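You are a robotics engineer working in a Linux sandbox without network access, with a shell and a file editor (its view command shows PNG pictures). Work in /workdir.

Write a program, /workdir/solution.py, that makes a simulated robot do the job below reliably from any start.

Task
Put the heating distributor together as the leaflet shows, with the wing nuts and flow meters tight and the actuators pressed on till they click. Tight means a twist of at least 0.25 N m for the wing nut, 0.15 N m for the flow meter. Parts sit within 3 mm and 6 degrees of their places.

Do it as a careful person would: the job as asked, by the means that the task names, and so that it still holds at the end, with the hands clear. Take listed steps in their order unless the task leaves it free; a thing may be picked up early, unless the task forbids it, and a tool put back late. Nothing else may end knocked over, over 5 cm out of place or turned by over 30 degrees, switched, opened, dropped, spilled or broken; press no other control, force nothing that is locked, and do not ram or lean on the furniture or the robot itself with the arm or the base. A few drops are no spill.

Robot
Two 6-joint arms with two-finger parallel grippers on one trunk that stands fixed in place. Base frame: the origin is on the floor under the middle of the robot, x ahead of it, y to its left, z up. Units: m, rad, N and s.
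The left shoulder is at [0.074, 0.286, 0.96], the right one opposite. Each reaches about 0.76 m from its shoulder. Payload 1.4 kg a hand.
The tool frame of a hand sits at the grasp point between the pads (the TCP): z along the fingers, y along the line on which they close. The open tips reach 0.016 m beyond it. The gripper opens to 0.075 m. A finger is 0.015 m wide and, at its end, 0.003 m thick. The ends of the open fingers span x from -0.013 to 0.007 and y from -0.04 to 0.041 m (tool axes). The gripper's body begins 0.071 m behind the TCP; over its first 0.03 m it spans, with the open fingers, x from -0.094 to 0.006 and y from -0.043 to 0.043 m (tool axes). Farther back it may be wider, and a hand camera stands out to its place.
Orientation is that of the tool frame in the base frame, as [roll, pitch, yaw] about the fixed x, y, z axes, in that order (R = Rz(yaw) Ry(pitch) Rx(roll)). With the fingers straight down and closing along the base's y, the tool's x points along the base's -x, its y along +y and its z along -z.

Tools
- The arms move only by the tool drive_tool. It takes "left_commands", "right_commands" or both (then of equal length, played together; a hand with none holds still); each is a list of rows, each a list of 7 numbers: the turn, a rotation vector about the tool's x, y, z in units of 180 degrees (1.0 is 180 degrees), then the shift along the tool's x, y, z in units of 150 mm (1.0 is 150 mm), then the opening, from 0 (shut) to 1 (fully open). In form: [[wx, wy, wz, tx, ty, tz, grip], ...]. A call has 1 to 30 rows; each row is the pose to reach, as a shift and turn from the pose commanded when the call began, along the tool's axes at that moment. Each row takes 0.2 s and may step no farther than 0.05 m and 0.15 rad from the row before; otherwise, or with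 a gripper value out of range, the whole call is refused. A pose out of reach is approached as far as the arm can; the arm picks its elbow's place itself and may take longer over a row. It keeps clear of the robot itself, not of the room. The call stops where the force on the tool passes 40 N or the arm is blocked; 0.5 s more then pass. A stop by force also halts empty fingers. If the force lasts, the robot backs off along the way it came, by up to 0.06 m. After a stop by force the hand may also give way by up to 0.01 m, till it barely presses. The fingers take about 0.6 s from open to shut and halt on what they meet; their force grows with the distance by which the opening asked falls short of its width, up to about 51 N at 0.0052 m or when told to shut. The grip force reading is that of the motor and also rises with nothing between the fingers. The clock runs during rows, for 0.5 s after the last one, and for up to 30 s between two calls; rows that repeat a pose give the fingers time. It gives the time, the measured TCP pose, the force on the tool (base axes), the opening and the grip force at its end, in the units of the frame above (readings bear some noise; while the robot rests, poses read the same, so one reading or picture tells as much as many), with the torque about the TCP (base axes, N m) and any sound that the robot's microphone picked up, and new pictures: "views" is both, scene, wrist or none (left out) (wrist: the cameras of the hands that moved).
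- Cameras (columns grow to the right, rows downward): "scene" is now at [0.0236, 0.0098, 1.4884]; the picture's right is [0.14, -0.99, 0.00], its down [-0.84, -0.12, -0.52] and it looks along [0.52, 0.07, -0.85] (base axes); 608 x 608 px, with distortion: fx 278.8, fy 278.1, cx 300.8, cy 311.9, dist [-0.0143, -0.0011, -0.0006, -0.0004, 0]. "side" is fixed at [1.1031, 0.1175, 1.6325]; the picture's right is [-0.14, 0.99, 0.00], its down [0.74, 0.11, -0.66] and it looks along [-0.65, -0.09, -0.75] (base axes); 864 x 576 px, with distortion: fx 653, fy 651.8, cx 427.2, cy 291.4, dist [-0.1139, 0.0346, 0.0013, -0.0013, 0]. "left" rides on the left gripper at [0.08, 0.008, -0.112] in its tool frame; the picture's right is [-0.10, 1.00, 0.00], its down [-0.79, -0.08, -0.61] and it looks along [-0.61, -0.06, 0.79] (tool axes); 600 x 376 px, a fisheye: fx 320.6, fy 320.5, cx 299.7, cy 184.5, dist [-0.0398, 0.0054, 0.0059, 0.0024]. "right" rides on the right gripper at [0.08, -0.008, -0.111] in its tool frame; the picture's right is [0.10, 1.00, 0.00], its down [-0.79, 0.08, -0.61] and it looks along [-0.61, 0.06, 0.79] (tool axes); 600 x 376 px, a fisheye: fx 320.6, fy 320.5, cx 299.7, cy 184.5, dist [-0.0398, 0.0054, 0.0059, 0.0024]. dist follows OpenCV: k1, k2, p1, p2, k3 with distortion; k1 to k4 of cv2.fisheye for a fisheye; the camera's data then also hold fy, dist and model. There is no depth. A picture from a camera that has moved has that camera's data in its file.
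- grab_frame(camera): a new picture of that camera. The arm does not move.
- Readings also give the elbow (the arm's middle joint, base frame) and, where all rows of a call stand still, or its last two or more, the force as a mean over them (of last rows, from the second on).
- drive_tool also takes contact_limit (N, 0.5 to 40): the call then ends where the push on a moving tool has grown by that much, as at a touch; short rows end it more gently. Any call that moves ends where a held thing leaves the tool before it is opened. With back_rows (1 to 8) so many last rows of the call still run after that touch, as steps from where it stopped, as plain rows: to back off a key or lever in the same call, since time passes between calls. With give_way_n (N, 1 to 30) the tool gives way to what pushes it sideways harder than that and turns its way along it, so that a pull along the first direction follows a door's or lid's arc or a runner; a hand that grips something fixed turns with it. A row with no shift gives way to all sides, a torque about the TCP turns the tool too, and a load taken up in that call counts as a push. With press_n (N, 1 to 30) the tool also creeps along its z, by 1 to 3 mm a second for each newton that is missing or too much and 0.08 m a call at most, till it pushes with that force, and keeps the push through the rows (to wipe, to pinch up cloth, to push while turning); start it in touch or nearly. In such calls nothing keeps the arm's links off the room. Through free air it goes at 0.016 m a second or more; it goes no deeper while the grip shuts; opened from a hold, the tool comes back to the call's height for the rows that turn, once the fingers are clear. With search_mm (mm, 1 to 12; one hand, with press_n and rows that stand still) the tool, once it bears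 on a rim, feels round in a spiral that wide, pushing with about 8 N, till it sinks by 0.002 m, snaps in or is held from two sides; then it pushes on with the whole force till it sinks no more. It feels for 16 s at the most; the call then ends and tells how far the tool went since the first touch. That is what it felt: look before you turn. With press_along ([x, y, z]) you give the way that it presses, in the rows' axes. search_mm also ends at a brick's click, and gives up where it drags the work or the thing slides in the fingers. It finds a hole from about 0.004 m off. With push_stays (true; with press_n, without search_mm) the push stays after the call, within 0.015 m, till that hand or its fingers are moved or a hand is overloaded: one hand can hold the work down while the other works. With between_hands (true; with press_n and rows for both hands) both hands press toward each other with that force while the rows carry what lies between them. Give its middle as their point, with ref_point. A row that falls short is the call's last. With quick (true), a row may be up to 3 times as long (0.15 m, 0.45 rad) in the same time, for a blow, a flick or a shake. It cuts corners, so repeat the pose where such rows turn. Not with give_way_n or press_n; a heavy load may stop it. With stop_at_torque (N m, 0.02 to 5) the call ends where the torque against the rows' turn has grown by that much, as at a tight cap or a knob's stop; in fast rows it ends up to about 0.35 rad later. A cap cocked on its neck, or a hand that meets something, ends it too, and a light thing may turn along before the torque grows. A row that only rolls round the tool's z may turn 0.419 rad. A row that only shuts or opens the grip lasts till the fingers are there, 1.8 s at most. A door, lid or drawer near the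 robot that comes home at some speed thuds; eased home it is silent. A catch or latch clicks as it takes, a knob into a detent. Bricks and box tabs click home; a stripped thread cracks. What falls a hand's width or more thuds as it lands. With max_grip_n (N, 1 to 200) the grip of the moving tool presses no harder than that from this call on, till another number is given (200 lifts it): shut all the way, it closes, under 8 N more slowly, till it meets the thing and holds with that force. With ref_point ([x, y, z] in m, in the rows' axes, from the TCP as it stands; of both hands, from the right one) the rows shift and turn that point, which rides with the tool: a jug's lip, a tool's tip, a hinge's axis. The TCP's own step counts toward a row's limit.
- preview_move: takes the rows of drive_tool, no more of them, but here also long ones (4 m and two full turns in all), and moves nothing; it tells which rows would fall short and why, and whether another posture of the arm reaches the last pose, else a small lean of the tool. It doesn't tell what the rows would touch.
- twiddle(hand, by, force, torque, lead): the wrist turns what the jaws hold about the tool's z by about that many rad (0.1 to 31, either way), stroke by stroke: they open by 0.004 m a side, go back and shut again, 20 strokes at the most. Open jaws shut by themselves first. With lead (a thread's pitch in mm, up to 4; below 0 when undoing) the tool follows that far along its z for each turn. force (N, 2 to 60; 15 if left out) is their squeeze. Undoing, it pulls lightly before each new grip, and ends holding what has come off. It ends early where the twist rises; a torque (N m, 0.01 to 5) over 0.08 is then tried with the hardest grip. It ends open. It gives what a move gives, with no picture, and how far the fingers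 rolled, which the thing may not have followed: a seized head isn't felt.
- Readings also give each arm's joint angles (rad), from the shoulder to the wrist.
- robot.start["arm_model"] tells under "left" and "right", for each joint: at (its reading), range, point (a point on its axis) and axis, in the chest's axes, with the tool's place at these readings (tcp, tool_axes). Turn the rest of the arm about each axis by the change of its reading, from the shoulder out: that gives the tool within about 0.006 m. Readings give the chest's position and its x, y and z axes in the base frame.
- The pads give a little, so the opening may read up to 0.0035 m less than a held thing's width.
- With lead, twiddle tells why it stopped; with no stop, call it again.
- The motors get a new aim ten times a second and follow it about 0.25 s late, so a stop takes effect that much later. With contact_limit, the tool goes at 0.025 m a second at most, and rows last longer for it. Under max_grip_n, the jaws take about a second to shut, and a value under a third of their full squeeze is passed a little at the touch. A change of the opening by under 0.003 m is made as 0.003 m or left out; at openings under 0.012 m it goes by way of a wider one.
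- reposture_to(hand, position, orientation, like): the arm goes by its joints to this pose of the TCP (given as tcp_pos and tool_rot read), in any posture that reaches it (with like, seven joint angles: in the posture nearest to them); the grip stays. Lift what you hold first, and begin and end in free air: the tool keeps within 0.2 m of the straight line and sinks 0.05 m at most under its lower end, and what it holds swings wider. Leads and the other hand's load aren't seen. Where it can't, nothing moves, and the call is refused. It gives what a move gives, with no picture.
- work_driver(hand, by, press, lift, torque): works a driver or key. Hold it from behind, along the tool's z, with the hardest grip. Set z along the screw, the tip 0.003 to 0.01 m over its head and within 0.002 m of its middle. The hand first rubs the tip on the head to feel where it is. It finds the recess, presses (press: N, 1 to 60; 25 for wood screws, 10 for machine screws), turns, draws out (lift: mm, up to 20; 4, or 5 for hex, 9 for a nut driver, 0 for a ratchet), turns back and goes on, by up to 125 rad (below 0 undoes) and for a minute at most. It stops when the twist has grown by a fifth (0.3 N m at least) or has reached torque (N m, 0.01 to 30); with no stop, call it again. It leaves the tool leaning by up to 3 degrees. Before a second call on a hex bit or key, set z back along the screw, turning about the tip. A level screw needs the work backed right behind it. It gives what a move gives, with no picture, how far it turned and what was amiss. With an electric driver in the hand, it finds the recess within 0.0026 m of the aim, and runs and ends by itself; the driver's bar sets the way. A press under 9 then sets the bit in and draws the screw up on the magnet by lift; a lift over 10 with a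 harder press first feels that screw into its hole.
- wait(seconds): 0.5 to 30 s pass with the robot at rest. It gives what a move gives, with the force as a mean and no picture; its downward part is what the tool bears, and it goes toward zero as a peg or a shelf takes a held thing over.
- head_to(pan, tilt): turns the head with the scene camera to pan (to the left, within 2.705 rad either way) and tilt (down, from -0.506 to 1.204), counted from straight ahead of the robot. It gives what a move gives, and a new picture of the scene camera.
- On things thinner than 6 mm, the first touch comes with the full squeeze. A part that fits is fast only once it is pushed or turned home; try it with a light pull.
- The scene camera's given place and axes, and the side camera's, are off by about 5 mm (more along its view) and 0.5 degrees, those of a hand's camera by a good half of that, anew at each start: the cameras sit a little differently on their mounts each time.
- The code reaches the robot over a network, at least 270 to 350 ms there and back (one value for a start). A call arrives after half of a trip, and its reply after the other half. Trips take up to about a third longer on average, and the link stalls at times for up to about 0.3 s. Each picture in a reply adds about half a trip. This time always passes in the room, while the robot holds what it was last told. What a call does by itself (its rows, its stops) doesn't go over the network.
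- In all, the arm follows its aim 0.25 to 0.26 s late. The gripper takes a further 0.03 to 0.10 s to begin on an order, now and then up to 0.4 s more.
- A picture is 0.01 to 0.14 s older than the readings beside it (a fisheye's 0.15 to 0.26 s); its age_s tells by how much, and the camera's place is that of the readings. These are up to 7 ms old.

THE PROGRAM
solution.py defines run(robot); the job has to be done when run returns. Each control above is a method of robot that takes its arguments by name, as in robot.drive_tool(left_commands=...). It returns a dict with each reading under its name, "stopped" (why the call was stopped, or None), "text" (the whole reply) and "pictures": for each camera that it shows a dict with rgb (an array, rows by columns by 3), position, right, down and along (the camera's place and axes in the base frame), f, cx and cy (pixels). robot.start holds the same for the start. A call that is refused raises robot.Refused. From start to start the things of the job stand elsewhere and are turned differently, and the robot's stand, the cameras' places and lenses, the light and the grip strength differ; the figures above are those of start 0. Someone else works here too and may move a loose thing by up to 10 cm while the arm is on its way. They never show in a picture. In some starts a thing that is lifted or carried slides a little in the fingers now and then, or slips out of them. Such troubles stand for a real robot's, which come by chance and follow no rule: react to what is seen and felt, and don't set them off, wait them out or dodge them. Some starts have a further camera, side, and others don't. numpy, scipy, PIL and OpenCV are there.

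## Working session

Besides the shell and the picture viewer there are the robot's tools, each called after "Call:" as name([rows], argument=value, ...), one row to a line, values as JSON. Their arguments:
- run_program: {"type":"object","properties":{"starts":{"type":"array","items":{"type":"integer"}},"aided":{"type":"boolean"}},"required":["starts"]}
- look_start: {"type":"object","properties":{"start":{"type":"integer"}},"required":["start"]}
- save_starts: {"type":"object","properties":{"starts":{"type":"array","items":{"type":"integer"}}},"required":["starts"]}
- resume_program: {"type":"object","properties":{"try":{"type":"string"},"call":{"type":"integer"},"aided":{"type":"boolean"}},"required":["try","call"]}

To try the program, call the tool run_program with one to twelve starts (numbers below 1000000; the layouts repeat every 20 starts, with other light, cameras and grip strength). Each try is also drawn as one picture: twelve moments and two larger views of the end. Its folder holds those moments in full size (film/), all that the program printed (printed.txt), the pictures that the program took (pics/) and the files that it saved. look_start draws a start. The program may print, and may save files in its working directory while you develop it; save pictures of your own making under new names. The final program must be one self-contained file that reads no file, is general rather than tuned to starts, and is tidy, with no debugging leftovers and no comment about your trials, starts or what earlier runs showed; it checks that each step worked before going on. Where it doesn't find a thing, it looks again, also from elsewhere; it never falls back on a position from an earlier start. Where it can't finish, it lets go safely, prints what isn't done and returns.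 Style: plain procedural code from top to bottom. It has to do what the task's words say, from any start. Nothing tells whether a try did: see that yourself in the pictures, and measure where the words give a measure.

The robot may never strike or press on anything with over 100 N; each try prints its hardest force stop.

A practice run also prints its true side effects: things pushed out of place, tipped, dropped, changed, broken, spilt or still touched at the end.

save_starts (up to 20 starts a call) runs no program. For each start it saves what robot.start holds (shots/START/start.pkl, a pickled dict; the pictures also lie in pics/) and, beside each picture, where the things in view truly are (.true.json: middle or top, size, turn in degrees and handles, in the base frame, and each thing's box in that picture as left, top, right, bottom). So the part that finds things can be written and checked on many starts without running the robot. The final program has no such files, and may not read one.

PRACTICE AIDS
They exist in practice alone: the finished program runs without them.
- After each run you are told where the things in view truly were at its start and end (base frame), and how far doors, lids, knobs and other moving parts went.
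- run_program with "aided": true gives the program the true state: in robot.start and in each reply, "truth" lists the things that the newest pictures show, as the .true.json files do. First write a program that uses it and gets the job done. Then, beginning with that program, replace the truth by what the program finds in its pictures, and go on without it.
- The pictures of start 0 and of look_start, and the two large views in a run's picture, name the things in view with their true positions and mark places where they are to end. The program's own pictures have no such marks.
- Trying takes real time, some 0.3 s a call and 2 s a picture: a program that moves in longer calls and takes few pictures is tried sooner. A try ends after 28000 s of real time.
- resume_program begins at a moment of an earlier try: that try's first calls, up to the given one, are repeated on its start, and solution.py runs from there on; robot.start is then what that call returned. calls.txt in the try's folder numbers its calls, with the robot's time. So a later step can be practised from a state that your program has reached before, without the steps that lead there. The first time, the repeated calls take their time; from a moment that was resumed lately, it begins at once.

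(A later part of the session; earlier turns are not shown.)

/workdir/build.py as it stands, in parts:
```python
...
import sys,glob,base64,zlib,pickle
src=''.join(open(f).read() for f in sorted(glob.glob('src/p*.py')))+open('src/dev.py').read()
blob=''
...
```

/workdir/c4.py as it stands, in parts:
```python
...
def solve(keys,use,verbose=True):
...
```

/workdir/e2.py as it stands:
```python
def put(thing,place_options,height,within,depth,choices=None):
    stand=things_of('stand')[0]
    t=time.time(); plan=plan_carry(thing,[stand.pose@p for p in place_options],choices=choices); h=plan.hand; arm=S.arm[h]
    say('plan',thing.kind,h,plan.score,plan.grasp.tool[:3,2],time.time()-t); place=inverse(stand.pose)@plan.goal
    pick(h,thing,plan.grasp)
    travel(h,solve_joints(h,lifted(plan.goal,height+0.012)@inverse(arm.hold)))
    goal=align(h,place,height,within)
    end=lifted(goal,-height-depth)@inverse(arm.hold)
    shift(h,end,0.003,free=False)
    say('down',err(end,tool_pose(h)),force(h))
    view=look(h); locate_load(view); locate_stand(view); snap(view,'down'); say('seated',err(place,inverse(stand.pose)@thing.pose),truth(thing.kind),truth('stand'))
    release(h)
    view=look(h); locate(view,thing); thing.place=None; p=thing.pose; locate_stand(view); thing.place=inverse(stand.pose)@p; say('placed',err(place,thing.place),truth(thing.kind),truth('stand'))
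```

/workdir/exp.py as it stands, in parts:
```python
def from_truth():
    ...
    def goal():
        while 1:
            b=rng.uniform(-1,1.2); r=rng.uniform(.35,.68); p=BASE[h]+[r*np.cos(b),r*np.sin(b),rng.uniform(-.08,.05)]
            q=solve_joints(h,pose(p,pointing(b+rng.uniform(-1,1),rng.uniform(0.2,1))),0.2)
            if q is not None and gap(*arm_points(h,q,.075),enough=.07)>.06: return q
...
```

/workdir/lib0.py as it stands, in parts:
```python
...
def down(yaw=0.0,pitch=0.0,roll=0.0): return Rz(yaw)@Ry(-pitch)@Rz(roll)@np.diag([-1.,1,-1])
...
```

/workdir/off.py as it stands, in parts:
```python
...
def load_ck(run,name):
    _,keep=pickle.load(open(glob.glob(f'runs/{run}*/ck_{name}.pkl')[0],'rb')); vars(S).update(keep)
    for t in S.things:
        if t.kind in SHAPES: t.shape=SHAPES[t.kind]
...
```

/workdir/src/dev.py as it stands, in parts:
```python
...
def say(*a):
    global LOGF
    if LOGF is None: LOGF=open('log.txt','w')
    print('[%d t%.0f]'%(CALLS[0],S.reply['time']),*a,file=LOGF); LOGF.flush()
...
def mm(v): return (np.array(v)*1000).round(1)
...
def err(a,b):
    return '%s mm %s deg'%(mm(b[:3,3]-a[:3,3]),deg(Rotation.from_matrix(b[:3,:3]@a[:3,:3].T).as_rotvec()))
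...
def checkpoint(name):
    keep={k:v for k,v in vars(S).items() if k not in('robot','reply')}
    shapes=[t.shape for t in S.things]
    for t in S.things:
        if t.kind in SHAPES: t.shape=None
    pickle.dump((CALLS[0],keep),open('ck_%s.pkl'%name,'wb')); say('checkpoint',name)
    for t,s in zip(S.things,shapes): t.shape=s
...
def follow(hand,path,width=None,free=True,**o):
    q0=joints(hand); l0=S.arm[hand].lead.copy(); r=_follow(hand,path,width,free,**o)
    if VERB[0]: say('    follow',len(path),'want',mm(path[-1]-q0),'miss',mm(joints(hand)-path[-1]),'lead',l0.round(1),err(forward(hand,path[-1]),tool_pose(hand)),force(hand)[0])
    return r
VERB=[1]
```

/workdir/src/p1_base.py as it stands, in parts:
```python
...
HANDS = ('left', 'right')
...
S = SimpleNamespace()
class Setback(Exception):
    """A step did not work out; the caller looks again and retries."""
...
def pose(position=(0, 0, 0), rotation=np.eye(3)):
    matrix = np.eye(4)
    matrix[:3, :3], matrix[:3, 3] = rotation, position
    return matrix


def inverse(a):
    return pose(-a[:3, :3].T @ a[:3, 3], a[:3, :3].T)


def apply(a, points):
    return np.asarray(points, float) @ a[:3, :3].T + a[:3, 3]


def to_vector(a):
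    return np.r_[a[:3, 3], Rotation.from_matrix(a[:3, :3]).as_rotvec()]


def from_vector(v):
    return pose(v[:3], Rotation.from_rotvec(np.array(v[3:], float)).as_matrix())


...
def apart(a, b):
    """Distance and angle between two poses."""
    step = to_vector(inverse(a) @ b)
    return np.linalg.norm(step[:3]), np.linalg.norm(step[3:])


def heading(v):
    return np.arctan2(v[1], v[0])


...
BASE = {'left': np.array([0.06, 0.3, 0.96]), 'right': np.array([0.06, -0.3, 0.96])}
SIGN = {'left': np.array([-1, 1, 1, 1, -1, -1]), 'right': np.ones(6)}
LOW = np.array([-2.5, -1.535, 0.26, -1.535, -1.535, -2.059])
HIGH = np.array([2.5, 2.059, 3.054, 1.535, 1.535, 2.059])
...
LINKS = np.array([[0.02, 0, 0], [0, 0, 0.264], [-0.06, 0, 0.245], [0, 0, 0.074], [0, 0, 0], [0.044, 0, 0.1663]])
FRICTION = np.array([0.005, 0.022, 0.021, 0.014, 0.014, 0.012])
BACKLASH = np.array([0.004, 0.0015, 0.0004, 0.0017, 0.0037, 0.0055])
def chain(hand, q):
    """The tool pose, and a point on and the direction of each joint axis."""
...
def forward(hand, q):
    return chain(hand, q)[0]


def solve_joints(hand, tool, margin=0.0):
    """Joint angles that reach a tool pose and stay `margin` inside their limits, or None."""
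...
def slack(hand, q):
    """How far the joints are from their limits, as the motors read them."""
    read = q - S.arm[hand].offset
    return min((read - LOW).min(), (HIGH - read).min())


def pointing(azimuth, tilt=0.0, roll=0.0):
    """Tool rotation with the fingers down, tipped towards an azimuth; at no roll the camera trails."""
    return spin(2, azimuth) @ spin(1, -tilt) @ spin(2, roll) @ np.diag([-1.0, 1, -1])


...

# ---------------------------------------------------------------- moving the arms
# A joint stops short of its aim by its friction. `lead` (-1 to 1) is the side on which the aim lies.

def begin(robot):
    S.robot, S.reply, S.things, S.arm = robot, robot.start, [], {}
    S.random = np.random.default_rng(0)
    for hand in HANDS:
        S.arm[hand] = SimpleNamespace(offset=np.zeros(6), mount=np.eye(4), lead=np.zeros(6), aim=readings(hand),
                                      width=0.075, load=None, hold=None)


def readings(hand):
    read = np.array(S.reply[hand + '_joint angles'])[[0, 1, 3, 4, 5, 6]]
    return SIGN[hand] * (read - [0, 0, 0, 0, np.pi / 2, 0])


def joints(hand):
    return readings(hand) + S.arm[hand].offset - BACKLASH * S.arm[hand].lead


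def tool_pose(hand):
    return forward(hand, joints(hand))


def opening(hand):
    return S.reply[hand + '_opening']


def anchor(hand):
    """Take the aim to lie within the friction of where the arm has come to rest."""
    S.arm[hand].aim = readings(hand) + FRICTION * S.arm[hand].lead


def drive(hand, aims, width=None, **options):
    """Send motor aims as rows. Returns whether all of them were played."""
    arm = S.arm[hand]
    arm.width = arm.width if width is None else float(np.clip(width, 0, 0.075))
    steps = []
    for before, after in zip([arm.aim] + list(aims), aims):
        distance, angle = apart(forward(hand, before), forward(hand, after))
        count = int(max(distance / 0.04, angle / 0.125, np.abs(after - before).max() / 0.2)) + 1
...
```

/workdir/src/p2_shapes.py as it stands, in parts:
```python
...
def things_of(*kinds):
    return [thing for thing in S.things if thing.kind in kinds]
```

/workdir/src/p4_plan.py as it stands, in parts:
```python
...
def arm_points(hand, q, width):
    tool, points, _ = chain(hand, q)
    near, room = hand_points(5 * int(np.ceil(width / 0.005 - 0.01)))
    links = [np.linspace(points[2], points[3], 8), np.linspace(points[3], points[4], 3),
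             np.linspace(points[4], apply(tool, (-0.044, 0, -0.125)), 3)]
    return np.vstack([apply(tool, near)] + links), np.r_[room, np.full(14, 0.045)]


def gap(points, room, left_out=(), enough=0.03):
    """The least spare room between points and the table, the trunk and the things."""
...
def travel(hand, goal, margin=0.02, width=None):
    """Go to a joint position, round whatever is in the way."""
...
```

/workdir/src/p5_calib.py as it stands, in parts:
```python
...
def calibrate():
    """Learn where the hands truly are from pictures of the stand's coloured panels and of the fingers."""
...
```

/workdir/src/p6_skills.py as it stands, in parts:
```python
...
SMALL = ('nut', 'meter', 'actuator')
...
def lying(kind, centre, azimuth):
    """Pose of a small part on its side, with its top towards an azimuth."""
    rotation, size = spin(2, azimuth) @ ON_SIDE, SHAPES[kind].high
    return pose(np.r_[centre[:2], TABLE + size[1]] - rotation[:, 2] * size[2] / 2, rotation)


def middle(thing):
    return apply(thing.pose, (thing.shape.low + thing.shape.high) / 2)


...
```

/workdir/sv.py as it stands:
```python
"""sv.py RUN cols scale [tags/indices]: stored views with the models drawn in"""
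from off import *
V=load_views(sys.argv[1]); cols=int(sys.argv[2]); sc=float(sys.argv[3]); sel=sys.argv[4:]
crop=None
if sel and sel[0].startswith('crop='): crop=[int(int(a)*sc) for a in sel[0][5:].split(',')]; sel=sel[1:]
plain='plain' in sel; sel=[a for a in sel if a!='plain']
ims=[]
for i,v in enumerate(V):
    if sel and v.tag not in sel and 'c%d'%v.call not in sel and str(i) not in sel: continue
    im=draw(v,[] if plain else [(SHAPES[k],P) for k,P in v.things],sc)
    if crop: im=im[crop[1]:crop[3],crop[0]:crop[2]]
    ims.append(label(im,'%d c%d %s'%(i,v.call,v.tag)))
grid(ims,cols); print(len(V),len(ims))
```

```bash
cd /workdir; cut -c1-400 runs/012*/log.txt | grep -v truth | head -60; cat > id1.py <<'E'
from off import *
load_ck('009','cal')
D=pickle.load(open(glob.glob('runs/012*/id.pkl')[0],'rb'))
print(D[0]['r'].keys())
def jac(h,q):
    T,p,a=chain(h,q); return np.hstack([np.cross(a,T[:3,3]-p),a])
for d in D:
    r=d['r']; d['tau']=jac('left',d['q'])@np.r_[r['left_ft_force'],r['left_wrist_torque']]; d['e']=d['aim']-d['q']
    P=pose(r['left_tcp_pos'],Rotation.from_euler('xyz',r['left_tool_rot']).as_matrix()); d['fk']=to_vector(inverse(P)@forward('left',d['q']))
print('fk',mm(np.mean([d['fk'] for d in D],0)),mm(np.std([d['fk'] for d in D],0)))
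A=[d for d in D if d['tag']=='A']
for j in range(6):
    e=np.array([d['e'][j] for d in A]); s=np.array([d['sign'][j] for d in A]); t=np.array([d['tau'][j] for d in A])
    print(j,'+',mm(e[s>0].mean()),mm(e[s>0].std()),'-',mm(e[s<0].mean()),mm(e[s<0].std()),'kp,off',np.polyfit(e,t,1).round(2),'res',(t-np.polyval(np.polyfit(e,t,1),e)).std().round(3))
for tag in sorted({d['tag'] for d in D}-{'A'}):
    e=np.array([d['e'] for d in D if d['tag']==tag]); print(tag,mm(e.mean(0)),mm(e.std(0)))
E
python3 id1.py
```

```text
[43 t132] fk [0.5 0.2 0.3] mm [ 0.  -0.1  0. ] deg
[44 t133] time: 133.2
left_tcp_pos: [0.1159, 0.5344, 1.0301]
left_tool_rot: [3.079, 0.424, -1.911]
left_ft_force: [-0.9, 0.0, 0.1]
left_wrist_torque: [0.03, 0.02, 0.03]
left_opening: 0.075
left_grasp_force: 0.1
left_joint angles: [-1.302, -0.326, 0.0, 1.909, 1.129, 1.604, -0.066]
left_elbow: [0.0432, 0.238, 1.2098]
right_tcp_pos: [0.1329, -0.5465, 1.0242]
right_tool_rot: [3.093, 0.498, 1.763]
right_ft_force: [2.3, -3.0, 3.3]
right_wrist_torque: [-0.07, -0.03, 0.03]
right_opening: 0.075
right_grasp_force: 0.1
right_joint angles: [-1.302, -0.337, 0.0, 1.96, 1.019, 1.56, 0.068]
right_elbow: [0.0421, -0.235, 1.2091]
chest position: [-0.0, 0.0001, 0.9599]
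chest axes: [[1.0, 0.0, 0.0], [0.0, 1.0, 0.0], [0.0, 0.0, 1.0]]
head pan, tilt: [0.202, 0.998]
[45 t138] time: 138.5
left_tcp_pos: [0.4698, 0.6184, 0.914]
left_tool_rot: [3.088, 0.395, -1.985]
left_ft_force: [7.3, 4.5, 1.3]
left_mean force: [7.4, 5.59, 1.19]
left_wrist_torque: [-0.06, 0.04, -0.09]
left_opening: 0.075
left_grasp_force: 0.1
left_joint angles: [-0.623, 0.923, 0.0, 0.747, 1.154, 1.817, 0.506]
left_elbow: [0.2469, 0.4342, 1.119]
right_tcp_pos: [0.1321, -0.5461, 1.0239]
right_tool_rot: [3.095, 0.496, 1.761]
right_ft_force: [2.5, -3.3, 2.5]
right_mean force: [1.39, -2.93, 2.63]
right_wrist_torque: [-0.04, -0.04, 0.05]
right_opening: 0.075
right_grasp_force: 0.1
right_joint angles: [-1.304, -0.339, 0.0, 1.962, 1.019, 1.56, 0.068]
right_elbow: [0.0421, -0.235, 1.2091]
left joints allow a turn about the tool's z of: [2.618, -1.571]
chest position: [-0.0, 0.0001, 0.9599]
chest axes: [[1.0, 0.0, 0.0], [0.0, 1.0, 0.0], [0.0, 0.0, 1.0]]
head pan, tilt: [0.202, 0.998]
dict_keys(['stopped', 'time', 'left_tcp_pos', 'left_tool_rot', 'left_ft_force', 'left_mean force', 'left_wrist_torque', 'left_opening', 'left_grasp_force', 'left_joint angles', 'left_elbow', 'right_tcp_pos', 'right_tool_rot', 'right_ft_force', 'right_mean force', 'right_wrist_torque', 'right_opening', 'right_grasp_force', 'right_joint angles', 'right_elbow', "left joints allow a turn about the tool's z of", 'chest position', 'chest axes', 'head pan, tilt'])
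fk [ 0.  -0.  -0.   0.2  0.1  0.1] [0.3 0.3 0.3 1.1 0.9 0.9]
0 + 3.4 1.9 - -4.8 3.2 kp,off [-48.88  -0.  ] res 0.447
1 + 16.9 3.9 - -24.4 6.9 kp,off [-11.49   0.04] res 1.049
2 + 13.6 8.1 - -20.0 7.1 kp,off [-69.97  -0.17] res 0.934
3 + 14.2 6.2 - -14.9 6.8 kp,off [ 5.35 -0.06] res 1.094
4 + 12.7 2.8 - -13.7 2.1 kp,off [-1.79 -0.03] res 0.185
5 + 10.2 2.9 - -12.1 2.8 kp,off [-2.57  0.01] res 0.127
B0_1 [  2.4 -31.3  22.1 -19.1 -16.2 -11.4] [ 2.4  6.6 16.4  6.9  2.7  1.6]
B0_3 [ -2.2 -26.2  13.  -13.  -14.3 -11. ] [0.6 4.6 4.7 1.4 1.7 2.9]
B0_8 [ -5.  -30.9  16.6 -16.3 -14.4  -9.4] [ 2.   4.2 10.6  8.3  2.1  2.6]
B12_1 [ -3.2  24.4  -4.6  24.5 -18.3   8.9] [ 2.6  6.7 11.   4.7  1.1  3. ]
B12_3 [ -4.1  19.6  12.1  11.  -18.8  11.4] [2.6 5.4 6.4 6.  2.6 3.7]
B12_8 [ -4.7  22.4   5.9  13.1 -17.7  11.8] [1.9 6.3 8.2 7.5 2.3 2.5]
B24_1 [  1.2 -28.8 -19.3  18.5 -14.1  -9.5] [ 2.4  2.6 12.1  7.5  3.   2.8]
B24_3 [ -1.1 -38.5  -1.5   8.4 -15.6 -12.8] [ 0.5  2.4 10.7  6.6  1.5  1.6]
B24_8 [ -4.9 -30.3  -9.4  11.3 -13.3 -10. ] [1.6 4.2 7.6 6.2 2.2 2.4]
```

```bash
cd /workdir; cat >> id1.py <<'E'
for tag in sorted({d['tag'] for d in D}-{'A'}):
    G=[d for d in D if d['tag']==tag]
    c=np.array([forward('left',d['q'])[:3,3]-forward('left',d['aim'])[:3,3] for d in G]); print(tag,mm(c.mean(0)),mm(c.std(0)),G[0]['sign'],G[0]['q'].round(2))
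print()
for d in D:
    if d['tag'].startswith('B12'): print(d['tag'],mm(d['e']),d['tau'].round(2),d['r']['left_ft_force'],d['r']['left_mean force'],d['r']['left_wrist_torque'])
s=np.array([np.r_[d['sign'],1] for d in A]); t=np.array([d['tau'] for d in A]); e=np.array([d['e'] for d in A])
print(np.linalg.lstsq(s,t,rcond=None)[0].round(2)); print(mm(np.linalg.lstsq(s,e,rcond=None)[0]))
E
python3 id1.py | tail -42
```

```text
B24_1 [  1.2 -28.8 -19.3  18.5 -14.1  -9.5] [ 2.4  2.6 12.1  7.5  3.   2.8]
B24_3 [ -1.1 -38.5  -1.5   8.4 -15.6 -12.8] [ 0.5  2.4 10.7  6.6  1.5  1.6]
B24_8 [ -4.9 -30.3  -9.4  11.3 -13.3 -10. ] [1.6 4.2 7.6 6.2 2.2 2.4]
B0_1 [  0.9  -3.6 -10.3] [1.5 1.  1.7] [-1 -1  1 -1 -1 -1] [ 0.62  0.92  0.73  1.16 -0.25 -0.5 ]
B0_3 [ -0.9  -1.6 -10.1] [0.6 0.5 2.8] [-1 -1  1 -1 -1 -1] [ 0.62  0.91  0.75  1.15 -0.25 -0.49]
B0_8 [ -1.9  -0.7 -11.6] [0.6 1.  1.5] [-1 -1  1 -1 -1 -1] [ 0.63  0.92  0.76  1.14 -0.24 -0.5 ]
B12_1 [ 3.8 -1.3 10.4] [1.2 1.3 1.2] [-1  1  1  1 -1  1] [ 0.01  0.53  1.12  0.97 -0.71 -0.86]
B12_3 [ 4.1 -1.  12.6] [1.1 1.  1.2] [-1  1  1  1 -1  1] [ 0.02  0.55  1.08  1.   -0.7  -0.85]
B12_8 [ 3.2 -0.5 12.1] [0.8 0.7 1.2] [-1  1  1  1 -1  1] [ 0.01  0.55  1.09  1.   -0.71 -0.86]
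B24_1 [  1.4  -3.2 -21.6] [1.2 1.4 3.5] [-1 -1 -1  1 -1 -1] [1.14 1.08 0.77 0.6  0.6  0.61]
B24_3 [  0.6  -1.6 -22. ] [0.3 0.9 2.1] [-1 -1 -1  1 -1 -1] [1.14 1.08 0.71 0.62 0.61 0.6 ]
B24_8 [ -1.8  -0.7 -19.7] [0.9 0.6 3.1] [-1 -1 -1  1 -1 -1] [1.14 1.08 0.74 0.61 0.61 0.6 ]

B12_1 [  0.7  33.2 -20.3  30.4 -17.3  13.2] [ 0.26 -1.49 -1.04 -0.31 -0.2  -0.09] [-0.3, 0.5, 2.9] [1.2, 0.22, 2.2] [-0.1, -0.12, -0.01]
B12_1 [ -5.8  15.9   2.1  20.8 -16.8   9.6] [ 0.41 -0.77 -0.38  0.01 -0.14 -0.02] [-0.9, 0.7, 1.4] [-0.04, -0.01, 1.53] [-0.11, -0.06, -0.01]
B12_1 [ -1.1  22.3   1.   22.  -19.5   8.8] [-0.02 -1.28 -1.11 -0.49 -0.11 -0.13] [0.8, 0.1, 2.6] [0.76, 0.06, 2.18] [-0.07, -0.11, 0.0]
B12_1 [ -5.7  31.2 -14.7  30.1 -19.5   3.7] [-0.08 -0.91 -0.71 -0.27 -0.02 -0.09] [0.2, -0.1, 1.8] [1.57, 0.27, 2.21] [-0.09, -0.08, -0.01]
B12_1 [ -4.3  19.3   8.8  19.4 -18.7   9.1] [ 0.09 -1.26 -0.88 -0.29 -0.08 -0.15] [-0.3, 0.1, 2.3] [0.16, 0.34, 2.27] [-0.13, -0.16, 0.01]
B12_3 [ -6.1  17.3  20.    6.8 -21.6   9.8] [-0.25 -1.08 -0.96 -0.45  0.02 -0.16] [0.8, -0.4, 2.2] [0.31, -0.13, 2.39] [-0.11, -0.1, 0.02]
B12_3 [ -7.7  18.3  12.4  18.6 -22.2   8.2] [ 0.43 -0.77 -0.22  0.15 -0.16 -0.01] [-1.7, 0.6, 1.2] [-0.3, 0.09, 1.91] [-0.09, -0.1, -0.02]
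B12_3 [ -0.6  12.3  17.3   1.7 -16.2  18.4] [ 0.11 -0.55 -0.3  -0.08 -0.04 -0.1 ] [-0.6, 0.1, 0.8] [-1.35, 0.5, 0.67] [-0.07, -0.14, 0.01]
B12_3 [ -4.3  28.7   2.1  13.1 -17.1   9.2] [ 0.35 -1.25 -1.25 -0.65 -0.17 -0.12] [1.6, 1.1, 2.7] [0.76, 0.33, 2.17] [-0.12, -0.09, -0.03]
B12_3 [ -1.8  21.5   8.6  14.9 -16.8  11.2] [-0.19 -1.11 -1.   -0.47  0.   -0.13] [0.9, -0.2, 2.3] [0.38, 0.46, 2.26] [-0.11, -0.09, -0.01]
B12_8 [ -2.8  17.8  14.6   9.  -16.3  14.8] [ 0.01 -1.01 -0.95 -0.47 -0.08 -0.12] [1.0, 0.2, 2.1] [0.72, 0.41, 2.21] [-0.07, -0.09, 0.0]
B12_8 [ -2.7  13.7  13.7   0.8 -15.8  14.4] [ 0.34 -0.52 -0.    0.25 -0.1   0.01] [-1.9, 0.4, 0.7] [-1.68, 0.4, 0.68] [-0.09, -0.09, -0.03]
B12_8 [ -7.9  29.2  -3.4  21.4 -21.8   8.1] [ 0.28 -0.87 -0.77 -0.35 -0.11 -0.08] [0.6, 0.7, 1.8] [0.59, 0.4, 2.24] [-0.1, -0.07, -0.01]
B12_8 [ -5.6  29.7  -4.3  19.5 -15.9  10.4] [-0.   -0.92 -0.63 -0.19 -0.03 -0.12] [-0.3, -0.1, 1.7] [-0.1, 0.34, 1.8] [-0.12, -0.11, 0.02]
B12_8 [ -4.5  21.7   8.7  14.8 -18.8  11.3] [ 0.21 -0.68 -0.46 -0.13 -0.09 -0.05] [-0.2, 0.4, 1.3] [-0.07, 0.56, 1.95] [-0.08, -0.06, 0.0]
[[-0.22 -0.07 -0.03  0.    0.09 -0.03]
 [-0.11 -0.09  0.73  0.72  0.04 -0.04]
 [ 0.08 -1.02 -1.56 -0.96 -0.02  0.04]
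 [-0.06  0.04 -0.02 -0.03  0.02  0.  ]
 [-0.03  0.07  0.05  0.09 -0.03 -0.01]
 [ 0.02  0.06  0.07  0.08  0.   -0.03]
 [ 0.03  0.08  0.05 -0.06 -0.01  0.01]]
[[ 4.1 -1.9  2.1  0.1 -0.1 -0.2]
 [-0.4 21.5 -0.1 -1.7 -0.3 -0.4]
 [ 0.3 -1.4 17.  -0.6 -0.1  0.9]
 [ 0.   1.8 -1.5 14.4 -0.4 -1. ]
 [ 0.3  2.5 -1.2  1.2 13.3  0.1]
 [ 0.3  1.3 -1.3  1.1  0.7 10.9]
 [-0.7 -3.9 -3.  -0.2 -0.4 -1. ]]
```

```bash
cd /workdir; cat > id2.py <<'E'
from off import *
load_ck('009','cal')
D=pickle.load(open(glob.glob('runs/012*/id.pkl')[0],'rb'))
def jac(h,q):
    T,p,a=chain(h,q); return np.hstack([np.cross(a,T[:3,3]-p),a])
for d in D: d['e']=d['aim']-d['q']; d['J']=jac('left',d['q']); d['F']=np.array(d['r']['left_mean force']); d['T']=np.array(d['r']['left_wrist_torque'])
def model(p,d,mode):
    tau=-(p[:6]*d['e']+p[6:12]*d['sign']); J=d['J']
    if mode==0: return np.linalg.solve(J.T@J+np.diag([p[12]**2]*3+[p[13]**2]*3),J.T@tau)
for name,use in(('e',[1]*6+[0]*6),('s',[0]*6+[1]*6),('both',[1]*12)):
    use=np.r_[use,1,1]
    f=lambda p:np.concatenate([(model(p*use,d,0)-np.r_[d['F'],d['T']])*[1,1,1,20,20,20] for d in D]+[p*1e-3])
    r=least_squares(f,np.r_[80,80,80,10,10,10,.3,1,1,.1,.1,.1,.02,.3]); print(name,(r.x*use).round(3),r.fun[:-14].reshape(-1,6).std(0))
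print(np.std([np.r_[d['F'],20*d['T']] for d in D],0))
E
python3 id2.py
```

```text
e [ 39.334  48.585 136.295  21.43   23.584  28.242  -0.      0.     -0.      0.      0.     -0.      0.183   2.165] [2.9373 2.4628 1.4239 0.8496 0.9769 0.5626]
s [ 0.     0.     0.     0.     0.     0.     0.181  1.201  1.8   -0.159  0.512  0.59  -0.     2.936] [1.9341 1.9718 2.0697 0.8218 1.3332 0.6047]
both [26.829 33.117 23.45  25.881 -3.064  6.988  0.094  0.398  1.52  -0.522  0.59   0.512 -0.     2.96 ] [1.9051 1.9375 1.9788 0.8202 1.3114 0.5985]
[3.8101 3.1984 2.1567 1.5057 1.4849 0.9657]
```

```bash
cd /workdir
python3 - <<'E'
s=open('src/p1_base.py').read()
a=s.index("# ---------------------------------------------------------------- moving the arms")
s=s[:a]+'''# ---------------------------------------------------------------- moving the arms
# A joint stops short of its aim by its friction and yields to loads, so the aims run ahead of the path.

def begin(robot):
    S.robot, S.reply, S.things, S.arm = robot, robot.start, [], {}
    S.random = np.random.default_rng(0)
    for hand in HANDS:
        S.arm[hand] = SimpleNamespace(offset=np.zeros(6), mount=np.eye(4), side=np.zeros(6), lag=FRICTION.copy(),
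                                      aim=None, width=0.075, load=None, hold=None, weight=0.0)
        take_over(hand)


def jacobian(hand, q, point):
    _, points, axes = chain(hand, q)
    return np.hstack([np.cross(axes, point - points), axes]).T


def readings(hand):
    """The motors' angles, refined by the steadier reading of the tool's pose."""
    q = SIGN[hand] * (np.array(S.reply[hand + '_joint angles'])[[0, 1, 3, 4, 5, 6]] - [0, 0, 0, 0, np.pi / 2, 0])
    tool, weight = forward(hand, q), np.repeat([8.0, 1.5], 3)
    turn = Rotation.from_euler('xyz', S.reply[hand + '_tool_rot']) * Rotation.from_matrix(tool[:3, :3].T)
    miss = weight * np.r_[S.reply[hand + '_tcp_pos'] - tool[:3, 3], turn.as_rotvec()]
    effect = weight[:, None] * jacobian(hand, q, tool[:3, 3])
    return q + np.linalg.solve(effect.T @ effect + 0.2 * np.eye(6), effect.T @ miss)


def joints(hand):
    return readings(hand) + S.arm[hand].offset - BACKLASH * S.arm[hand].side


def tool_pose(hand):
    return forward(hand, joints(hand))


def opening(hand):
    return S.reply[hand + '_opening']


def take_over(hand):
    """Command the pose that the arm has, so that its aim is known again."""
    S.arm[hand].aim = readings(hand)
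    tool = forward(hand, S.arm[hand].aim)
    try:
        S.reply = S.robot.reposture_to(hand=hand, position=tool[:3, 3].tolist(), like=list(S.reply[hand + '_joint angles']),
                                       orientation=Rotation.from_matrix(tool[:3, :3]).as_euler('xyz').tolist())
    except S.robot.Refused:
        pass


def drive(hand, aims, width=None, **options):
    """Send motor aims as rows. Returns whether all of them were played."""
    arm = S.arm[hand]
    arm.width = arm.width if width is None else float(np.clip(width, 0, 0.075))
    steps = []
    for before, after in zip([arm.aim] + list(aims), aims):
        distance, angle = apart(forward(hand, before), forward(hand, after))
        count = int(max(distance / 0.04, angle / 0.125, np.abs(after - before).max() / 0.2)) + 1
        steps += list(np.linspace(before, after, count + 1)[1:])
    for first in range(0, len(steps), 30):
        part, start = steps[first:first + 30], inverse(forward(hand, arm.aim))
        rows = [np.r_[to_vector(start @ forward(hand, q))[[3, 4, 5, 0, 1, 2]], arm.width] for q in part]
        rows = np.array(rows) / [np.pi, np.pi, np.pi, 0.15, 0.15, 0.15, 0.075]
        S.reply = S.robot.drive_tool(**{hand + '_commands': rows.tolist()}, **options)
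        arm.aim = part[-1]
        if S.reply['stopped'] or 'out of reach' in S.reply['text']:
            take_over(hand)
            return False
    return True


def aim_for(hand, q, lead, push=0.0):
    """The aim that brings the joints to `q` from the side `lead`, bearing the load and pushing down."""
    arm, tool = S.arm[hand], forward(hand, q)
    aim = q - arm.offset + arm.lag.mean(0) + lead * (arm.lag[1] - arm.lag[0]) / 2
    aim += BACKLASH * np.where(lead == 0, arm.side, lead) - push * jacobian(hand, q, tool[:3, 3])[2] / STIFFNESS
    if arm.weight:
        aim += arm.weight * jacobian(hand, q, apply(tool @ arm.hold, BAR_CENTRE))[2] / STIFFNESS
    return np.clip(aim, LOW + 0.01, HIGH - 0.01)


def follow(hand, path, width=None, free=True, push=0.0, **options):
    """Move through joint positions, one row each. A free move teaches how far the joints lag."""
    arm = S.arm[hand]
    before = readings(hand)
    start = last = joints(hand)
    lead, side, aims = np.zeros(6), arm.side, []
    for q in path:
        moving = np.abs(q - last) > 0.0012
        lead, last = np.where(moving, np.sign(q - last), lead), np.where(moving, q, last)
        aims += [] if aims else [aim_for(hand, start, 0.7 * lead)]
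        aims.append(aim_for(hand, q, lead, push * min(1, len(aims) / min(len(path), 4))))
    done = drive(hand, aims + aims[-1:], width, **options)
    moved = readings(hand) - before
    arm.side = np.where(np.abs(np.array(path) - start).max(0) > 0.03, lead, np.clip(side + moved / BACKLASH, -1, 1))
    if free and done:
        miss = np.clip(path[-1] - joints(hand), -0.02, 0.02)
        arm.lag = np.clip(arm.lag + 0.4 * miss * [lead < 0, lead > 0], FRICTION - 0.02, FRICTION + 0.02)
    return done


def straight(hand, start, goal, stride=0.01):
    """Joint positions along a straight line of the tool, or None."""
    distance, angle = apart(start, goal)
    count = int(max(distance / stride, angle / (6 * stride))) + 1
    step = to_vector(inverse(start) @ goal)
    path = [solve_joints(hand, start @ from_vector(step * k / count)) for k in range(1, count + 1)]
    return None if any(q is None for q in path) else path


def shift(hand, goal, stride=0.01, **options):
    path = straight(hand, tool_pose(hand), goal, stride)
    if path is None:
        raise Setback('the %s arm cannot go straight to its goal' % hand)
    return follow(hand, path, **options)


def settle(hand, goal, point, way, within, slop=(0.004, 0.03)):
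    """Bring a point of the tool frame onto the line along `way` through its goal.

    The last millimetres are left to the wrist, which sticks least. `slop` is the error along the line and the
    angle that may remain.
    """
    across = np.eye(3) - np.outer(way, way)
    for attempt in range(9):
        q = joints(hand)
        tool = forward(hand, q)
        miss = apply(goal, point) - apply(tool, point)
        rough = abs(miss @ way) > slop[0] or apart(tool, goal)[1] > slop[1] or np.linalg.norm(across @ miss) > 0.005
        if rough and attempt < 4:
            shift(hand, goal, 0.005)
        elif np.linalg.norm(across @ miss) > within:
            effect = across @ jacobian(hand, q, apply(tool, point))[:3, 3:5]
            q[3:5] += np.linalg.solve(effect.T @ effect + 1e-4 * np.eye(2), effect.T @ miss)
            follow(hand, [q])
        else:
            break


def set_jaws(hand, width, force=200):
    """Open or shut the fingers, with the joints slack."""
    drive(hand, [aim_for(hand, joints(hand), np.zeros(6))] * 2, width, max_grip_n=force)


'''
s=s.replace("FRICTION = np.array([0.005, 0.022, 0.021, 0.014, 0.014, 0.012])","FRICTION = np.array([[-4.8, -24, -20, -15, -13.7, -12], [3.4, 17, 14, 14, 12.7, 10]]) / 1000\nSTIFFNESS = np.array([80, 80, 80, 10, 10, 10])\nBAR_CENTRE, BAR_WEIGHT = np.array([-0.016, 0, 0]), 7.5")
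open('src/p1_base.py','w').write(s)
s=open('src/dev.py').read()
s=s.replace("l0=S.arm[hand].lead.copy(); ","").replace("'lead',l0.round(1),","")
open('src/dev.py','w').write(s)
E
cat > e3.py <<'E'
def main():
    from_truth()
    for t in things_of(*SMALL): t.pose=lying(t.kind,middle(t),heading(t.pose[:3,2]))
    VERB[0]=0; calibrate(); checkpoint('cal'); VERB[0]=1
    h='left'; arm=S.arm[h]; rng=np.random.default_rng(1)
    for i in range(8):
        while 1:
            b=rng.uniform(-1,1.2); r=rng.uniform(.35,.68); p=BASE[h]+[r*np.cos(b),r*np.sin(b),rng.uniform(-.08,.05)]
            T=pose(p,pointing(b+rng.uniform(-1,1),rng.uniform(0.4,1))); q=solve_joints(h,T,0.2)
            if q is not None and gap(*arm_points(h,q,.075),enough=.07)>.06: break
        travel(h,q,.028); settle(h,T,np.zeros(3),Z,.0005); say('SETTLED',err(T,tool_pose(h)))
        q=joints(h)
        for k in range(2):
            q=q+[0,.015,0,0,0,0]; q0=joints(h); follow(h,[q-[0,.007,0,0,0,0],q],free=False); say('   others',mm(joints(h)-q0))
    say(mm(arm.lag))
E
grep -n "locate(view" src/p6_skills.py | head -2; cat e1.py e2.py e3.py > exp.py; python3 build.py exp.py
```

```text
82:def locate(view, thing):
```

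Call:
run_program(starts=[5], aided=true)

```text
start 5: the program ran to its end; ended at 226 s after 85 calls; force stops 0; side effects: none; picture: runs/013_start5/film.png
truly, at the start (base frame, m): distributor stand middle [0.44, 0.36, 0.793], turned -90.0 degrees; red flow bar middle [0.427, 0.666, 0.788], turned 1.0 degrees; blue return bar middle [0.425, 0.754, 0.788], turned 1.0 degrees; clamp strap middle [0.46, 0.556, 0.747], turned 105.0 degrees; clamp strap middle [0.249, 0.259, 0.747], turned 7.0 degrees; wing nut middle [0.474, 0.187, 0.748], turned 38.0 degrees; wing nut middle [0.461, -0.073, 0.748], turned 108.0 degrees; flow meter middle [0.234, 0.421, 0.753], turned -122.0 degrees; valve actuator middle [0.483, 0.108, 0.76], turned 54.0 degrees; flow meter middle [0.323, 0.08, 0.753], turned 175.0 degrees; valve actuator middle [0.231, 0.123, 0.76], turned -45.0 degrees; flow meter middle [0.233, -0.012, 0.753], turned -145.0 degrees; valve actuator middle [0.585, 0.066, 0.76], turned 93.0 degrees; meter holder middle [0.368, 0.066, 0.751], turned -102.0 degrees; thumb screw middle [0.3, -0.195, 0.762], turned -90.0 degrees; thumb screw middle [0.3, -0.237, 0.762], turned -90.0 degrees
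truly, at the end (base frame, m): distributor stand middle [0.44, 0.36, 0.793], turned -90.0 degrees; red flow bar middle [0.427, 0.666, 0.788], turned 1.0 degrees; blue return bar middle [0.425, 0.754, 0.788], turned 1.0 degrees; clamp strap middle [0.46, 0.556, 0.747], turned 105.0 degrees; clamp strap middle [0.249, 0.259, 0.747], turned 7.0 degrees; wing nut middle [0.474, 0.187, 0.748], turned 38.0 degrees; wing nut middle [0.461, -0.073, 0.748], turned 108.0 degrees; flow meter middle [0.234, 0.421, 0.753], turned -122.0 degrees; valve actuator middle [0.483, 0.108, 0.76], turned 54.0 degrees; flow meter middle [0.323, 0.08, 0.753], turned 175.0 degrees; valve actuator middle [0.231, 0.123, 0.76], turned -45.0 degrees; flow meter middle [0.233, -0.012, 0.753], turned -145.0 degrees; valve actuator middle [0.585, 0.066, 0.76], turned 93.0 degrees; distributor leaflet middle [0.68, 0.373, 0.873], turned -88.0 degrees; cable entry plate middle [0.275, -0.505, 0.753], turned -90.0 degrees; cable entry plate middle [0.325, -0.505, 0.753], turned -90.0 degrees
```

```bash
cd /workdir; grep -v "'name'" runs/013*/log.txt | cut -c1-200 | sed 's/deg \[.*//' | tail -n +2 | grep -v "follow 2 want \[ *0\.  *1[45]" | head -70
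```

```text
[5 t14]     follow 31 want [-2166.6  -775.3   609.3  -268.6    -0.6  -850.9] miss [ 15.2 -11.9   3.2  -2.    0.8   8. ] [3.6 2.  1.9] mm [-0.5 -0.3  0.4] 
[10 t26] ['stopped', 'text', 'taken', 'truth', 'pictures'] taken {'position': array([0.2821, 0.3422, 0.957 ]), 'right': array([-0.0401,  0.9989,  0.0224]), 'down': array([0.5761, 0.0048, 0.8173]), 'al
[12 t31] ['stopped', 'text', 'taken', 'truth', 'pictures'] taken {'position': array([0.3975, 0.28  , 1.0029]), 'right': array([-0.9002,  0.4342,  0.0325]), 'down': array([0.3582, 0.696 , 0.6224]), 'al
[14 t36] ['stopped', 'text', 'taken', 'truth', 'pictures'] taken {'position': array([0.2426, 0.3027, 0.9172]), 'right': array([-0.6895,  0.3123, -0.6534]), 'down': array([-0.1721,  0.8057,  0.5668]), 
[16 t41] ['stopped', 'text', 'taken', 'truth', 'pictures'] taken {'position': array([0.3512, 0.3669, 1.0071]), 'right': array([0.1109, 0.9938, 0.0084]), 'down': array([ 0.7953, -0.0938,  0.5989]), 'al
[18 t45] ['stopped', 'text', 'taken', 'truth', 'pictures'] taken {'position': array([0.2474, 0.2703, 0.915 ]), 'right': array([-0.1661,  0.9377,  0.3052]), 'down': array([ 0.4236, -0.2117,  0.8807]), 
[20 t52] ['stopped', 'text', 'taken', 'truth', 'pictures'] taken {'position': array([0.4092, 0.4383, 1.0045]), 'right': array([ 0.9351,  0.3538, -0.022 ]), 'down': array([ 0.294 , -0.7394,  0.6056]), 
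[22 t56] ['stopped', 'text', 'taken', 'truth', 'pictures'] taken {'position': array([0.2533, 0.4769, 0.8984]), 'right': array([0.7269, 0.41  , 0.5508]), 'down': array([-0.2329, -0.6074,  0.7594]), 'al
[24 t62] ['stopped', 'text', 'taken', 'truth', 'pictures'] taken {'position': array([0.3525, 0.348 , 1.0063]), 'right': array([-0.0934,  0.9955,  0.018 ]), 'down': array([0.8008, 0.0644, 0.5954]), 'al
[28 t78] ['stopped', 'text', 'taken', 'truth', 'pictures'] taken {'position': array([0.298 , 0.0948, 0.9723]), 'right': array([-0.8994,  0.4328, -0.0613]), 'down': array([0.0774, 0.2956, 0.9522]), 'al
[30 t83] ['stopped', 'text', 'taken', 'truth', 'pictures'] taken {'position': array([0.4836, 0.0446, 0.9463]), 'right': array([-0.7849, -0.3805, -0.489 ]), 'down': array([-0.545 ,  0.0486,  0.8369]), 
[32 t89] ['stopped', 'text', 'taken', 'truth', 'pictures'] taken {'position': array([0.4018, 0.0704, 0.8657]), 'right': array([-0.9392,  0.2204,  0.2636]), 'down': array([ 0.2539, -0.0714,  0.9646]), 
[34 t95] ['stopped', 'text', 'taken', 'truth', 'pictures'] taken {'position': array([0.2953, 0.1828, 0.9667]), 'right': array([0.0404, 0.7093, 0.7036]), 'down': array([ 0.6737, -0.5394,  0.5051]), 'al
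[36 t102] ['stopped', 'text', 'taken', 'truth', 'pictures'] taken {'position': array([0.3266, 0.1148, 0.9031]), 'right': array([-0.9263,  0.3748, -0.0369]), 'down': array([0.0074, 0.1161, 0.9932]), 'a
[38 t107] ['stopped', 'text', 'taken', 'truth', 'pictures'] taken {'position': array([0.3889, 0.1142, 0.9374]), 'right': array([-0.7329, -0.2733, -0.623 ]), 'down': array([-0.6764,  0.1946,  0.7103]),
[41 t120] ['stopped', 'text', 'taken', 'truth', 'pictures'] taken {'position': array([0.2177, 0.1606, 0.8543]), 'right': array([-0.3036,  0.6015,  0.739 ]), 'down': array([ 0.4023, -0.6222,  0.6716]),
[43 t127] ['stopped', 'text', 'taken', 'truth', 'pictures'] taken {'position': array([0.3994, 0.0924, 0.9063]), 'right': array([-0.9807,  0.0593, -0.1861]), 'down': array([-0.1767,  0.1372,  0.9747]),
[45 t139] checkpoint cal
[46 t143]     follow 14 want [-691.8 1043.2 -808.5 -275.5 -323.5 -558.6] miss [-9.4 -5.5  7.5 -3.3 -5.4 -6.5] [ 2.  -3.8  0.7] mm [ 0.2 -0.1 -0.1] 
[47 t145]     follow 1 want [  0.    0.    0.   -3.4 -25.8   0. ] miss [ 0.   0.  -1.5  2.1  1.8  0. ] [ 0.1 -0.3  0.3] mm [-0.1 -0.  -0. ] 
[47 t145] SETTLED [ 0.1 -0.3  2.1] mm [1.3 0.4 0.6] deg
[48 t146]    others [ 0.  12.7  1.1 -2.1 -0.1 -0.2]
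[49 t148]     follow 2 want [ 0.  17.3 -1.1  2.1  0.1  0.2] miss [ 0.  -0.7  0.4 -2.1 -0.1 -0.4] [0.4 0.2 0.4] mm [ 0.1 -0.1  0. ] 
[49 t148]    others [ 0.  16.6 -0.7  0.   0.  -0.2]
[50 t153]     follow 11 want [-508.7 -544.3  712.2 -158.8  699.5 1157. ] miss [-3.5  5.   2.1 -1.8 -3.9 -3.4] [-0.4 -0.9 -2.5] mm [0.1 0.4 0.1] 
[51 t154]     follow 1 want [ 0.   0.   0.  -1.7 -5.1  0. ] miss [ 0.  -0.3 -0.6  1.7 -0.1  2.1] [-0.2  0.1  0.2] mm [ 0.1  0.  -0.1] 
[51 t154] SETTLED [-0.2  0.1 -2.3] mm [0.4 0.3 0.1] deg
[52 t156]    others [ 0.  20.8 -0.9  0.   0.   0. ]
[53 t158]     follow 2 want [0.  9.2 0.9 0.  0.  0. ] miss [ 0.   4.9 -0.9  0.   0.   0. ] [ 0.1  0.  -1.5] mm [-0.   0.2 -0. ] 
[53 t158]    others [ 0. 14.  0.  0.  0.  0.]
[54 t164]     follow 14 want [  335.5   106.3   -86.1   -95.  -1210.9 -1560.7] miss [-1.7  4.6 -4.1 -3.7  8.1  3.1] [ 2.7 -0.8 -1.1] mm [-0.3 -0.2 -0.4] 
[55 t165]     follow 1 want [  0.    0.    0.    7.8 -13.1   0. ] miss [ 0.   0.   0.1 -7.8  4.  -2.2] [1.8 0.2 0.2] mm [-0.  -0.6 -0. ] 
[56 t167]     follow 1 want [ 0.   0.   0.   8.  -4.3  0. ] miss [ 0.   0.1 -0.6 -2.9 -1.9 -1.5] [0.5 0.5 0.5] mm [ 0.2 -0.2  0.1] 
[57 t168]     follow 1 want [0.  0.  0.  4.  1.7 0. ] miss [ 0.   0.   1.1 -0.8  2.4  0. ] [ 0.1 -0.3 -0.5] mm [-0.1 -0.  -0.1] 
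[57 t168] SETTLED [ 0.1 -0.3 -0.9] mm [0.  0.3 0. ] deg
[58 t170]    others [ 0.  21.2 -0.5  0.5  1.6  0. ]
[59 t171]     follow 2 want [ 0.   8.8  0.5 -0.5 -1.6  0. ] miss [ 0.2  4.5 -1.2  0.8  1.6  0. ] [ 0.1 -0.1 -1.7] mm [-0.2  0.2 -0. ] 
[59 t171]    others [ 0.2 13.3 -0.7  0.3  0.   0. ]
[60 t178]     follow 14 want [ 347.3  152.2 -109.  -378.4 1553.  1522. ] miss [ 0.4  1.1  0.4 -1.  -3.4 -4.8] [-0.3  0.5 -0.8] mm [-0.1  0.1  0.3] 
[61 t179]     follow 1 want [ 0.   0.   0.  -0.7  3.9  0. ] miss [ 0.   0.   0.1 -1.2 -0.8  1.1] [0.1 0.3 0.1] mm [ 0.1 -0.  -0. ] 
[61 t179] SETTLED [ 0.1  0.3 -0.4] mm [-0.1 -0.   0.2] deg
[62 t181]    others [ 0.  13.3 -1.4  0.   0.2  1.4]
[63 t182]     follow 2 want [ 0.  16.7  1.4  0.  -0.2 -1.4] miss [ 0.  -2.7  1.8 -0.4  1.8 -2.9] [-0.1 -0.6  0.9] mm [-0.1 -0.1  0. ] 
[63 t182]    others [ 0.  14.   3.2 -0.4  1.5 -4.3]
[64 t186]     follow 13 want [ -758.8  -539.7   363.9   294.2 -1127.8 -1085.1] miss [ 6.3  3.3 -1.  -3.   5.4  3.3] [ 0.6  1.7 -0.7] mm [-0.1  0.   0. ] 
[65 t188]     follow 1 want [ 0.   0.   0.   4.7 10.4  0. ] miss [ 0.   0.  -0.6  4.4  2.3 -1.3] [-0.7 -0.4 -0.3] mm [-0.1  0.2 -0. ] 
[66 t189]     follow 1 want [ 0.   0.   0.  -3.5 -2.6  0. ] miss [ 0.   0.   0.  -1.6 -1.5  0. ] [0.3 0.2 0.2] mm [ 0.1 -0.1  0.1] 
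[66 t189] SETTLED [ 0.3  0.2 -1.3] mm [-0.6  0.2 -0.2] deg
[67 t191]    others [ 0.  26.5 -1.7  0.   0.   0. ]
[68 t192]     follow 2 want [-0.   3.5  1.7  0.   0.   0. ] miss [ 0.  12.2 -1.5  0.   0.   0. ] [ 0.3  0.  -3.9] mm [-0.   0.6  0. ] 
[68 t192]    others [ 0.  15.6  0.2  0.   0.   0. ]
[69 t197]     follow 17 want [1022.1   40.5 -148.1  267.9  482.3  615.6] miss [ 0.4  6.1 -4.3  4.1 -0.6  3.6] [-0.3  0.3 -1. ] mm [-0.2  0.3 -0.1] 
[69 t197] SETTLED [-0.3  0.3 -1. ] mm [-0.2  0.3 -0.1] deg
[70 t199]    others [ 0.  16.  -0.3  1.4  0.   0.9]
[71 t200]    others [ 0.  17.8 -0.1  0.   0.   0. ]
[72 t204]     follow 14 want [ -526.8   810.6 -1136.5   -98.5   399.5   291. ] miss [ -0.4   7.7 -33.3  19.7   1.6   5.6] [1.3 0.3 5.6] mm [ 0.4 -0.3 -0.3] 
[73 t206]     follow 2 want [  0.4  -7.7  33.3 -19.7  -1.6  -5.6] miss [ -0.4   7.7   8.2 -10.6  -6.8  -3.8] [ 0.4  1.  -6.7] mm [-0.1  0.4  0.4] 
[74 t208]     follow 2 want [ 0.4 -7.7 -8.2 10.6  6.8  3.8] miss [ -0.4   7.7 -20.1   8.2   0.6  -0.3] [1.4 0.3 2. ] mm [ 0.1 -0.2 -0. ] 
[75 t209]     follow 1 want [ 0.   0.   0.   7.9 -2.4  0. ] miss [ 0.   0.  -0.1 -1.7  0.4  0. ] [0.3 0.1 0.3] mm [ 0.  -0.1 -0. ] 
[75 t209] SETTLED [0.3 0.1 1.1] mm [-0.   0.1  0. ] deg
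[76 t211]    others [0.  0.1 0.8 0.  0.  0. ]
[77 t212]     follow 2 want [ 0.  29.9 -0.8  0.   0.   0. ] miss [  0.  -13.4  23.5  -3.1   0.    0. ] [-2.6 -1.4 -0.5] mm [-0.2  0.4  0. ] 
[77 t212]    others [ 0.  16.5 22.7 -3.1  0.   0. ]
[78 t215]     follow 9 want [-229.6 -491.7  675.9  -87.8  190.9  247.4] miss [  1.2   8.5 -11.8   1.1  -0.8  -1.6] [ 2.2  1.4 -0.1] mm [ 0.  -0.1  0.2] 
[79 t217]     follow 1 want [ 0.   0.   0.  11.6  4.7  0. ] miss [  0.    0.    2.  -11.6  -1.3   0. ] [1.8 0.7 0.5] mm [ 0.2 -0.5  0. ] 
[80 t218]     follow 1 want [0.  0.  0.  9.4 1.3 0. ] miss [ 0.   0.   0.2 -8.  -0.4  0. ] [1.5 0.5 0.8] mm [ 0.1 -0.4  0. ] 
[81 t220]     follow 1 want [0.  0.  0.  7.7 0.4 0. ] miss [ 0.   0.   0.1  3.  -0.4  0. ] [-0.6 -0.1 -0.4] mm [-0.   0.2  0. ] 
[82 t221]     follow 1 want [ 0.   0.   0.  -3.1  0.4  0. ] miss [ 0.   0.  -0.3 -7.6 -0.4  0. ] [1.5 0.5 0.9] mm [ 0.1 -0.4  0. ] 
[83 t222]     follow 1 want [0.  0.  0.  7.9 0.4 0. ] miss [ 0.   0.   0.  -0.2 -0.4  0. ] [ 0.   0.1 -0. ] mm [ 0. -0.  0.] 
[83 t222] SETTLED [ 0.   0.1 -1.6] mm [-0.3  0.5  0. ] deg
```

```bash
cd /workdir; sed -i 's/^                if not VIEWS: say.*$//' src/dev.py; ls runs/004_start5/pics | grep png | tr '\n' ' '; cat sheet.py | head -20; python3 - <<'E'
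import cv2,numpy as np
a=cv2.imread('shots/0/pics/000_side.png'); b=cv2.imread('shots/5/pics/000_side.png')
import json
ims=[]
for s in (0,5,3,8,12,18):
    im=cv2.imread(f'shots/{s}/pics/000_side.png')
    for t in json.load(open(f'shots/{s}/pics/000_side.true.json'))['things']:
        if 'strap' in t['name']:
            l,tp,r,bt=t['box']; cx,cy=int((l+r)/2),int((tp+bt)/2)
            ims.append(cv2.resize(cv2.getRectSubPix(im,(120,120),(cx,cy)),None,fx=2.5,fy=2.5,interpolation=cv2.INTER_CUBIC)); sz=t['size']
print(sz,t)
while len(ims)%4: ims.append(ims[0]*0)
cv2.imwrite('v/a.png',np.vstack([np.hstack(ims[i:i+4]) for i in range(0,len(ims),4)]))
E
```

```text
000_left.png 000_right.png 000_scene.png 000_side.png 002_left.png 004_left.png 005_left.png 006_left.png 008_left.png 010_left.png 011_left.png 013_left.png 015_left.png 016_left.png 018_left.png 019_left.png 021_left.png 024_left.png 025_left.png 027_left.png 028_left.png 030_left.png 031_left.png 033_left.png 034_left.png 036_left.png 037_left.png 039_left.png 040_left.png 042_left.png 043_left.png 044_left.png 045_left.png 048_right.png 050_right.png 051_right.png 052_right.png 054_right.png 055_right.png 056_right.png 058_right.png 059_right.png 061_right.png 062_right.png 063_right.png 065_right.png 066_right.png 067_right.png 069_right.png 070_right.png import sys,cv2,numpy as np,glob
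# usage: sheet.py run cols scale crop(x0,y0,x1,y1 or -) ids...
run=glob.glob(f'runs/{sys.argv[1]}*')[0]; cols=int(sys.argv[2]); sc=float(sys.argv[3]); crop=sys.argv[4]
ims=[]
for i in sys.argv[5:]:
    f=sorted(glob.glob(f'{run}/pics/{i}*.png' if not i.isdigit() else f'{run}/pics/{int(i):03d}_*.png'))[0]
    im=cv2.imread(f)
    if crop!='-':
        a=list(map(int,crop.split(','))); im=im[a[1]:a[3],a[0]:a[2]]
    im=cv2.resize(im,None,fx=sc,fy=sc,interpolation=cv2.INTER_CUBIC if sc>1 else cv2.INTER_AREA)
    cv2.putText(im,f.split('/')[-1][:-4],(3,14),0,0.5,(0,255,255),1); ims.append(im)
H=max(i.shape[0] for i in ims); W=max(i.shape[1] for i in ims)
ims=[cv2.copyMakeBorder(i,0,H-i.shape[0],0,W-i.shape[1],0) for i in ims]
while len(ims)%cols: ims.append(ims[0]*0)
cv2.imwrite('v/a.png',np.vstack([np.hstack(ims[i:i+cols]) for i in range(0,len(ims),cols)]))
[0.022, 0.154, 0.015] {'name': 'thumb screw', 'centre': [0.45, -0.287, 0.762], 'size': [0.02, 0.02, 0.031], 'yaw': -90.0, 'tilt': 0, 'foot_top_z': [0.747, 0.778]}
```

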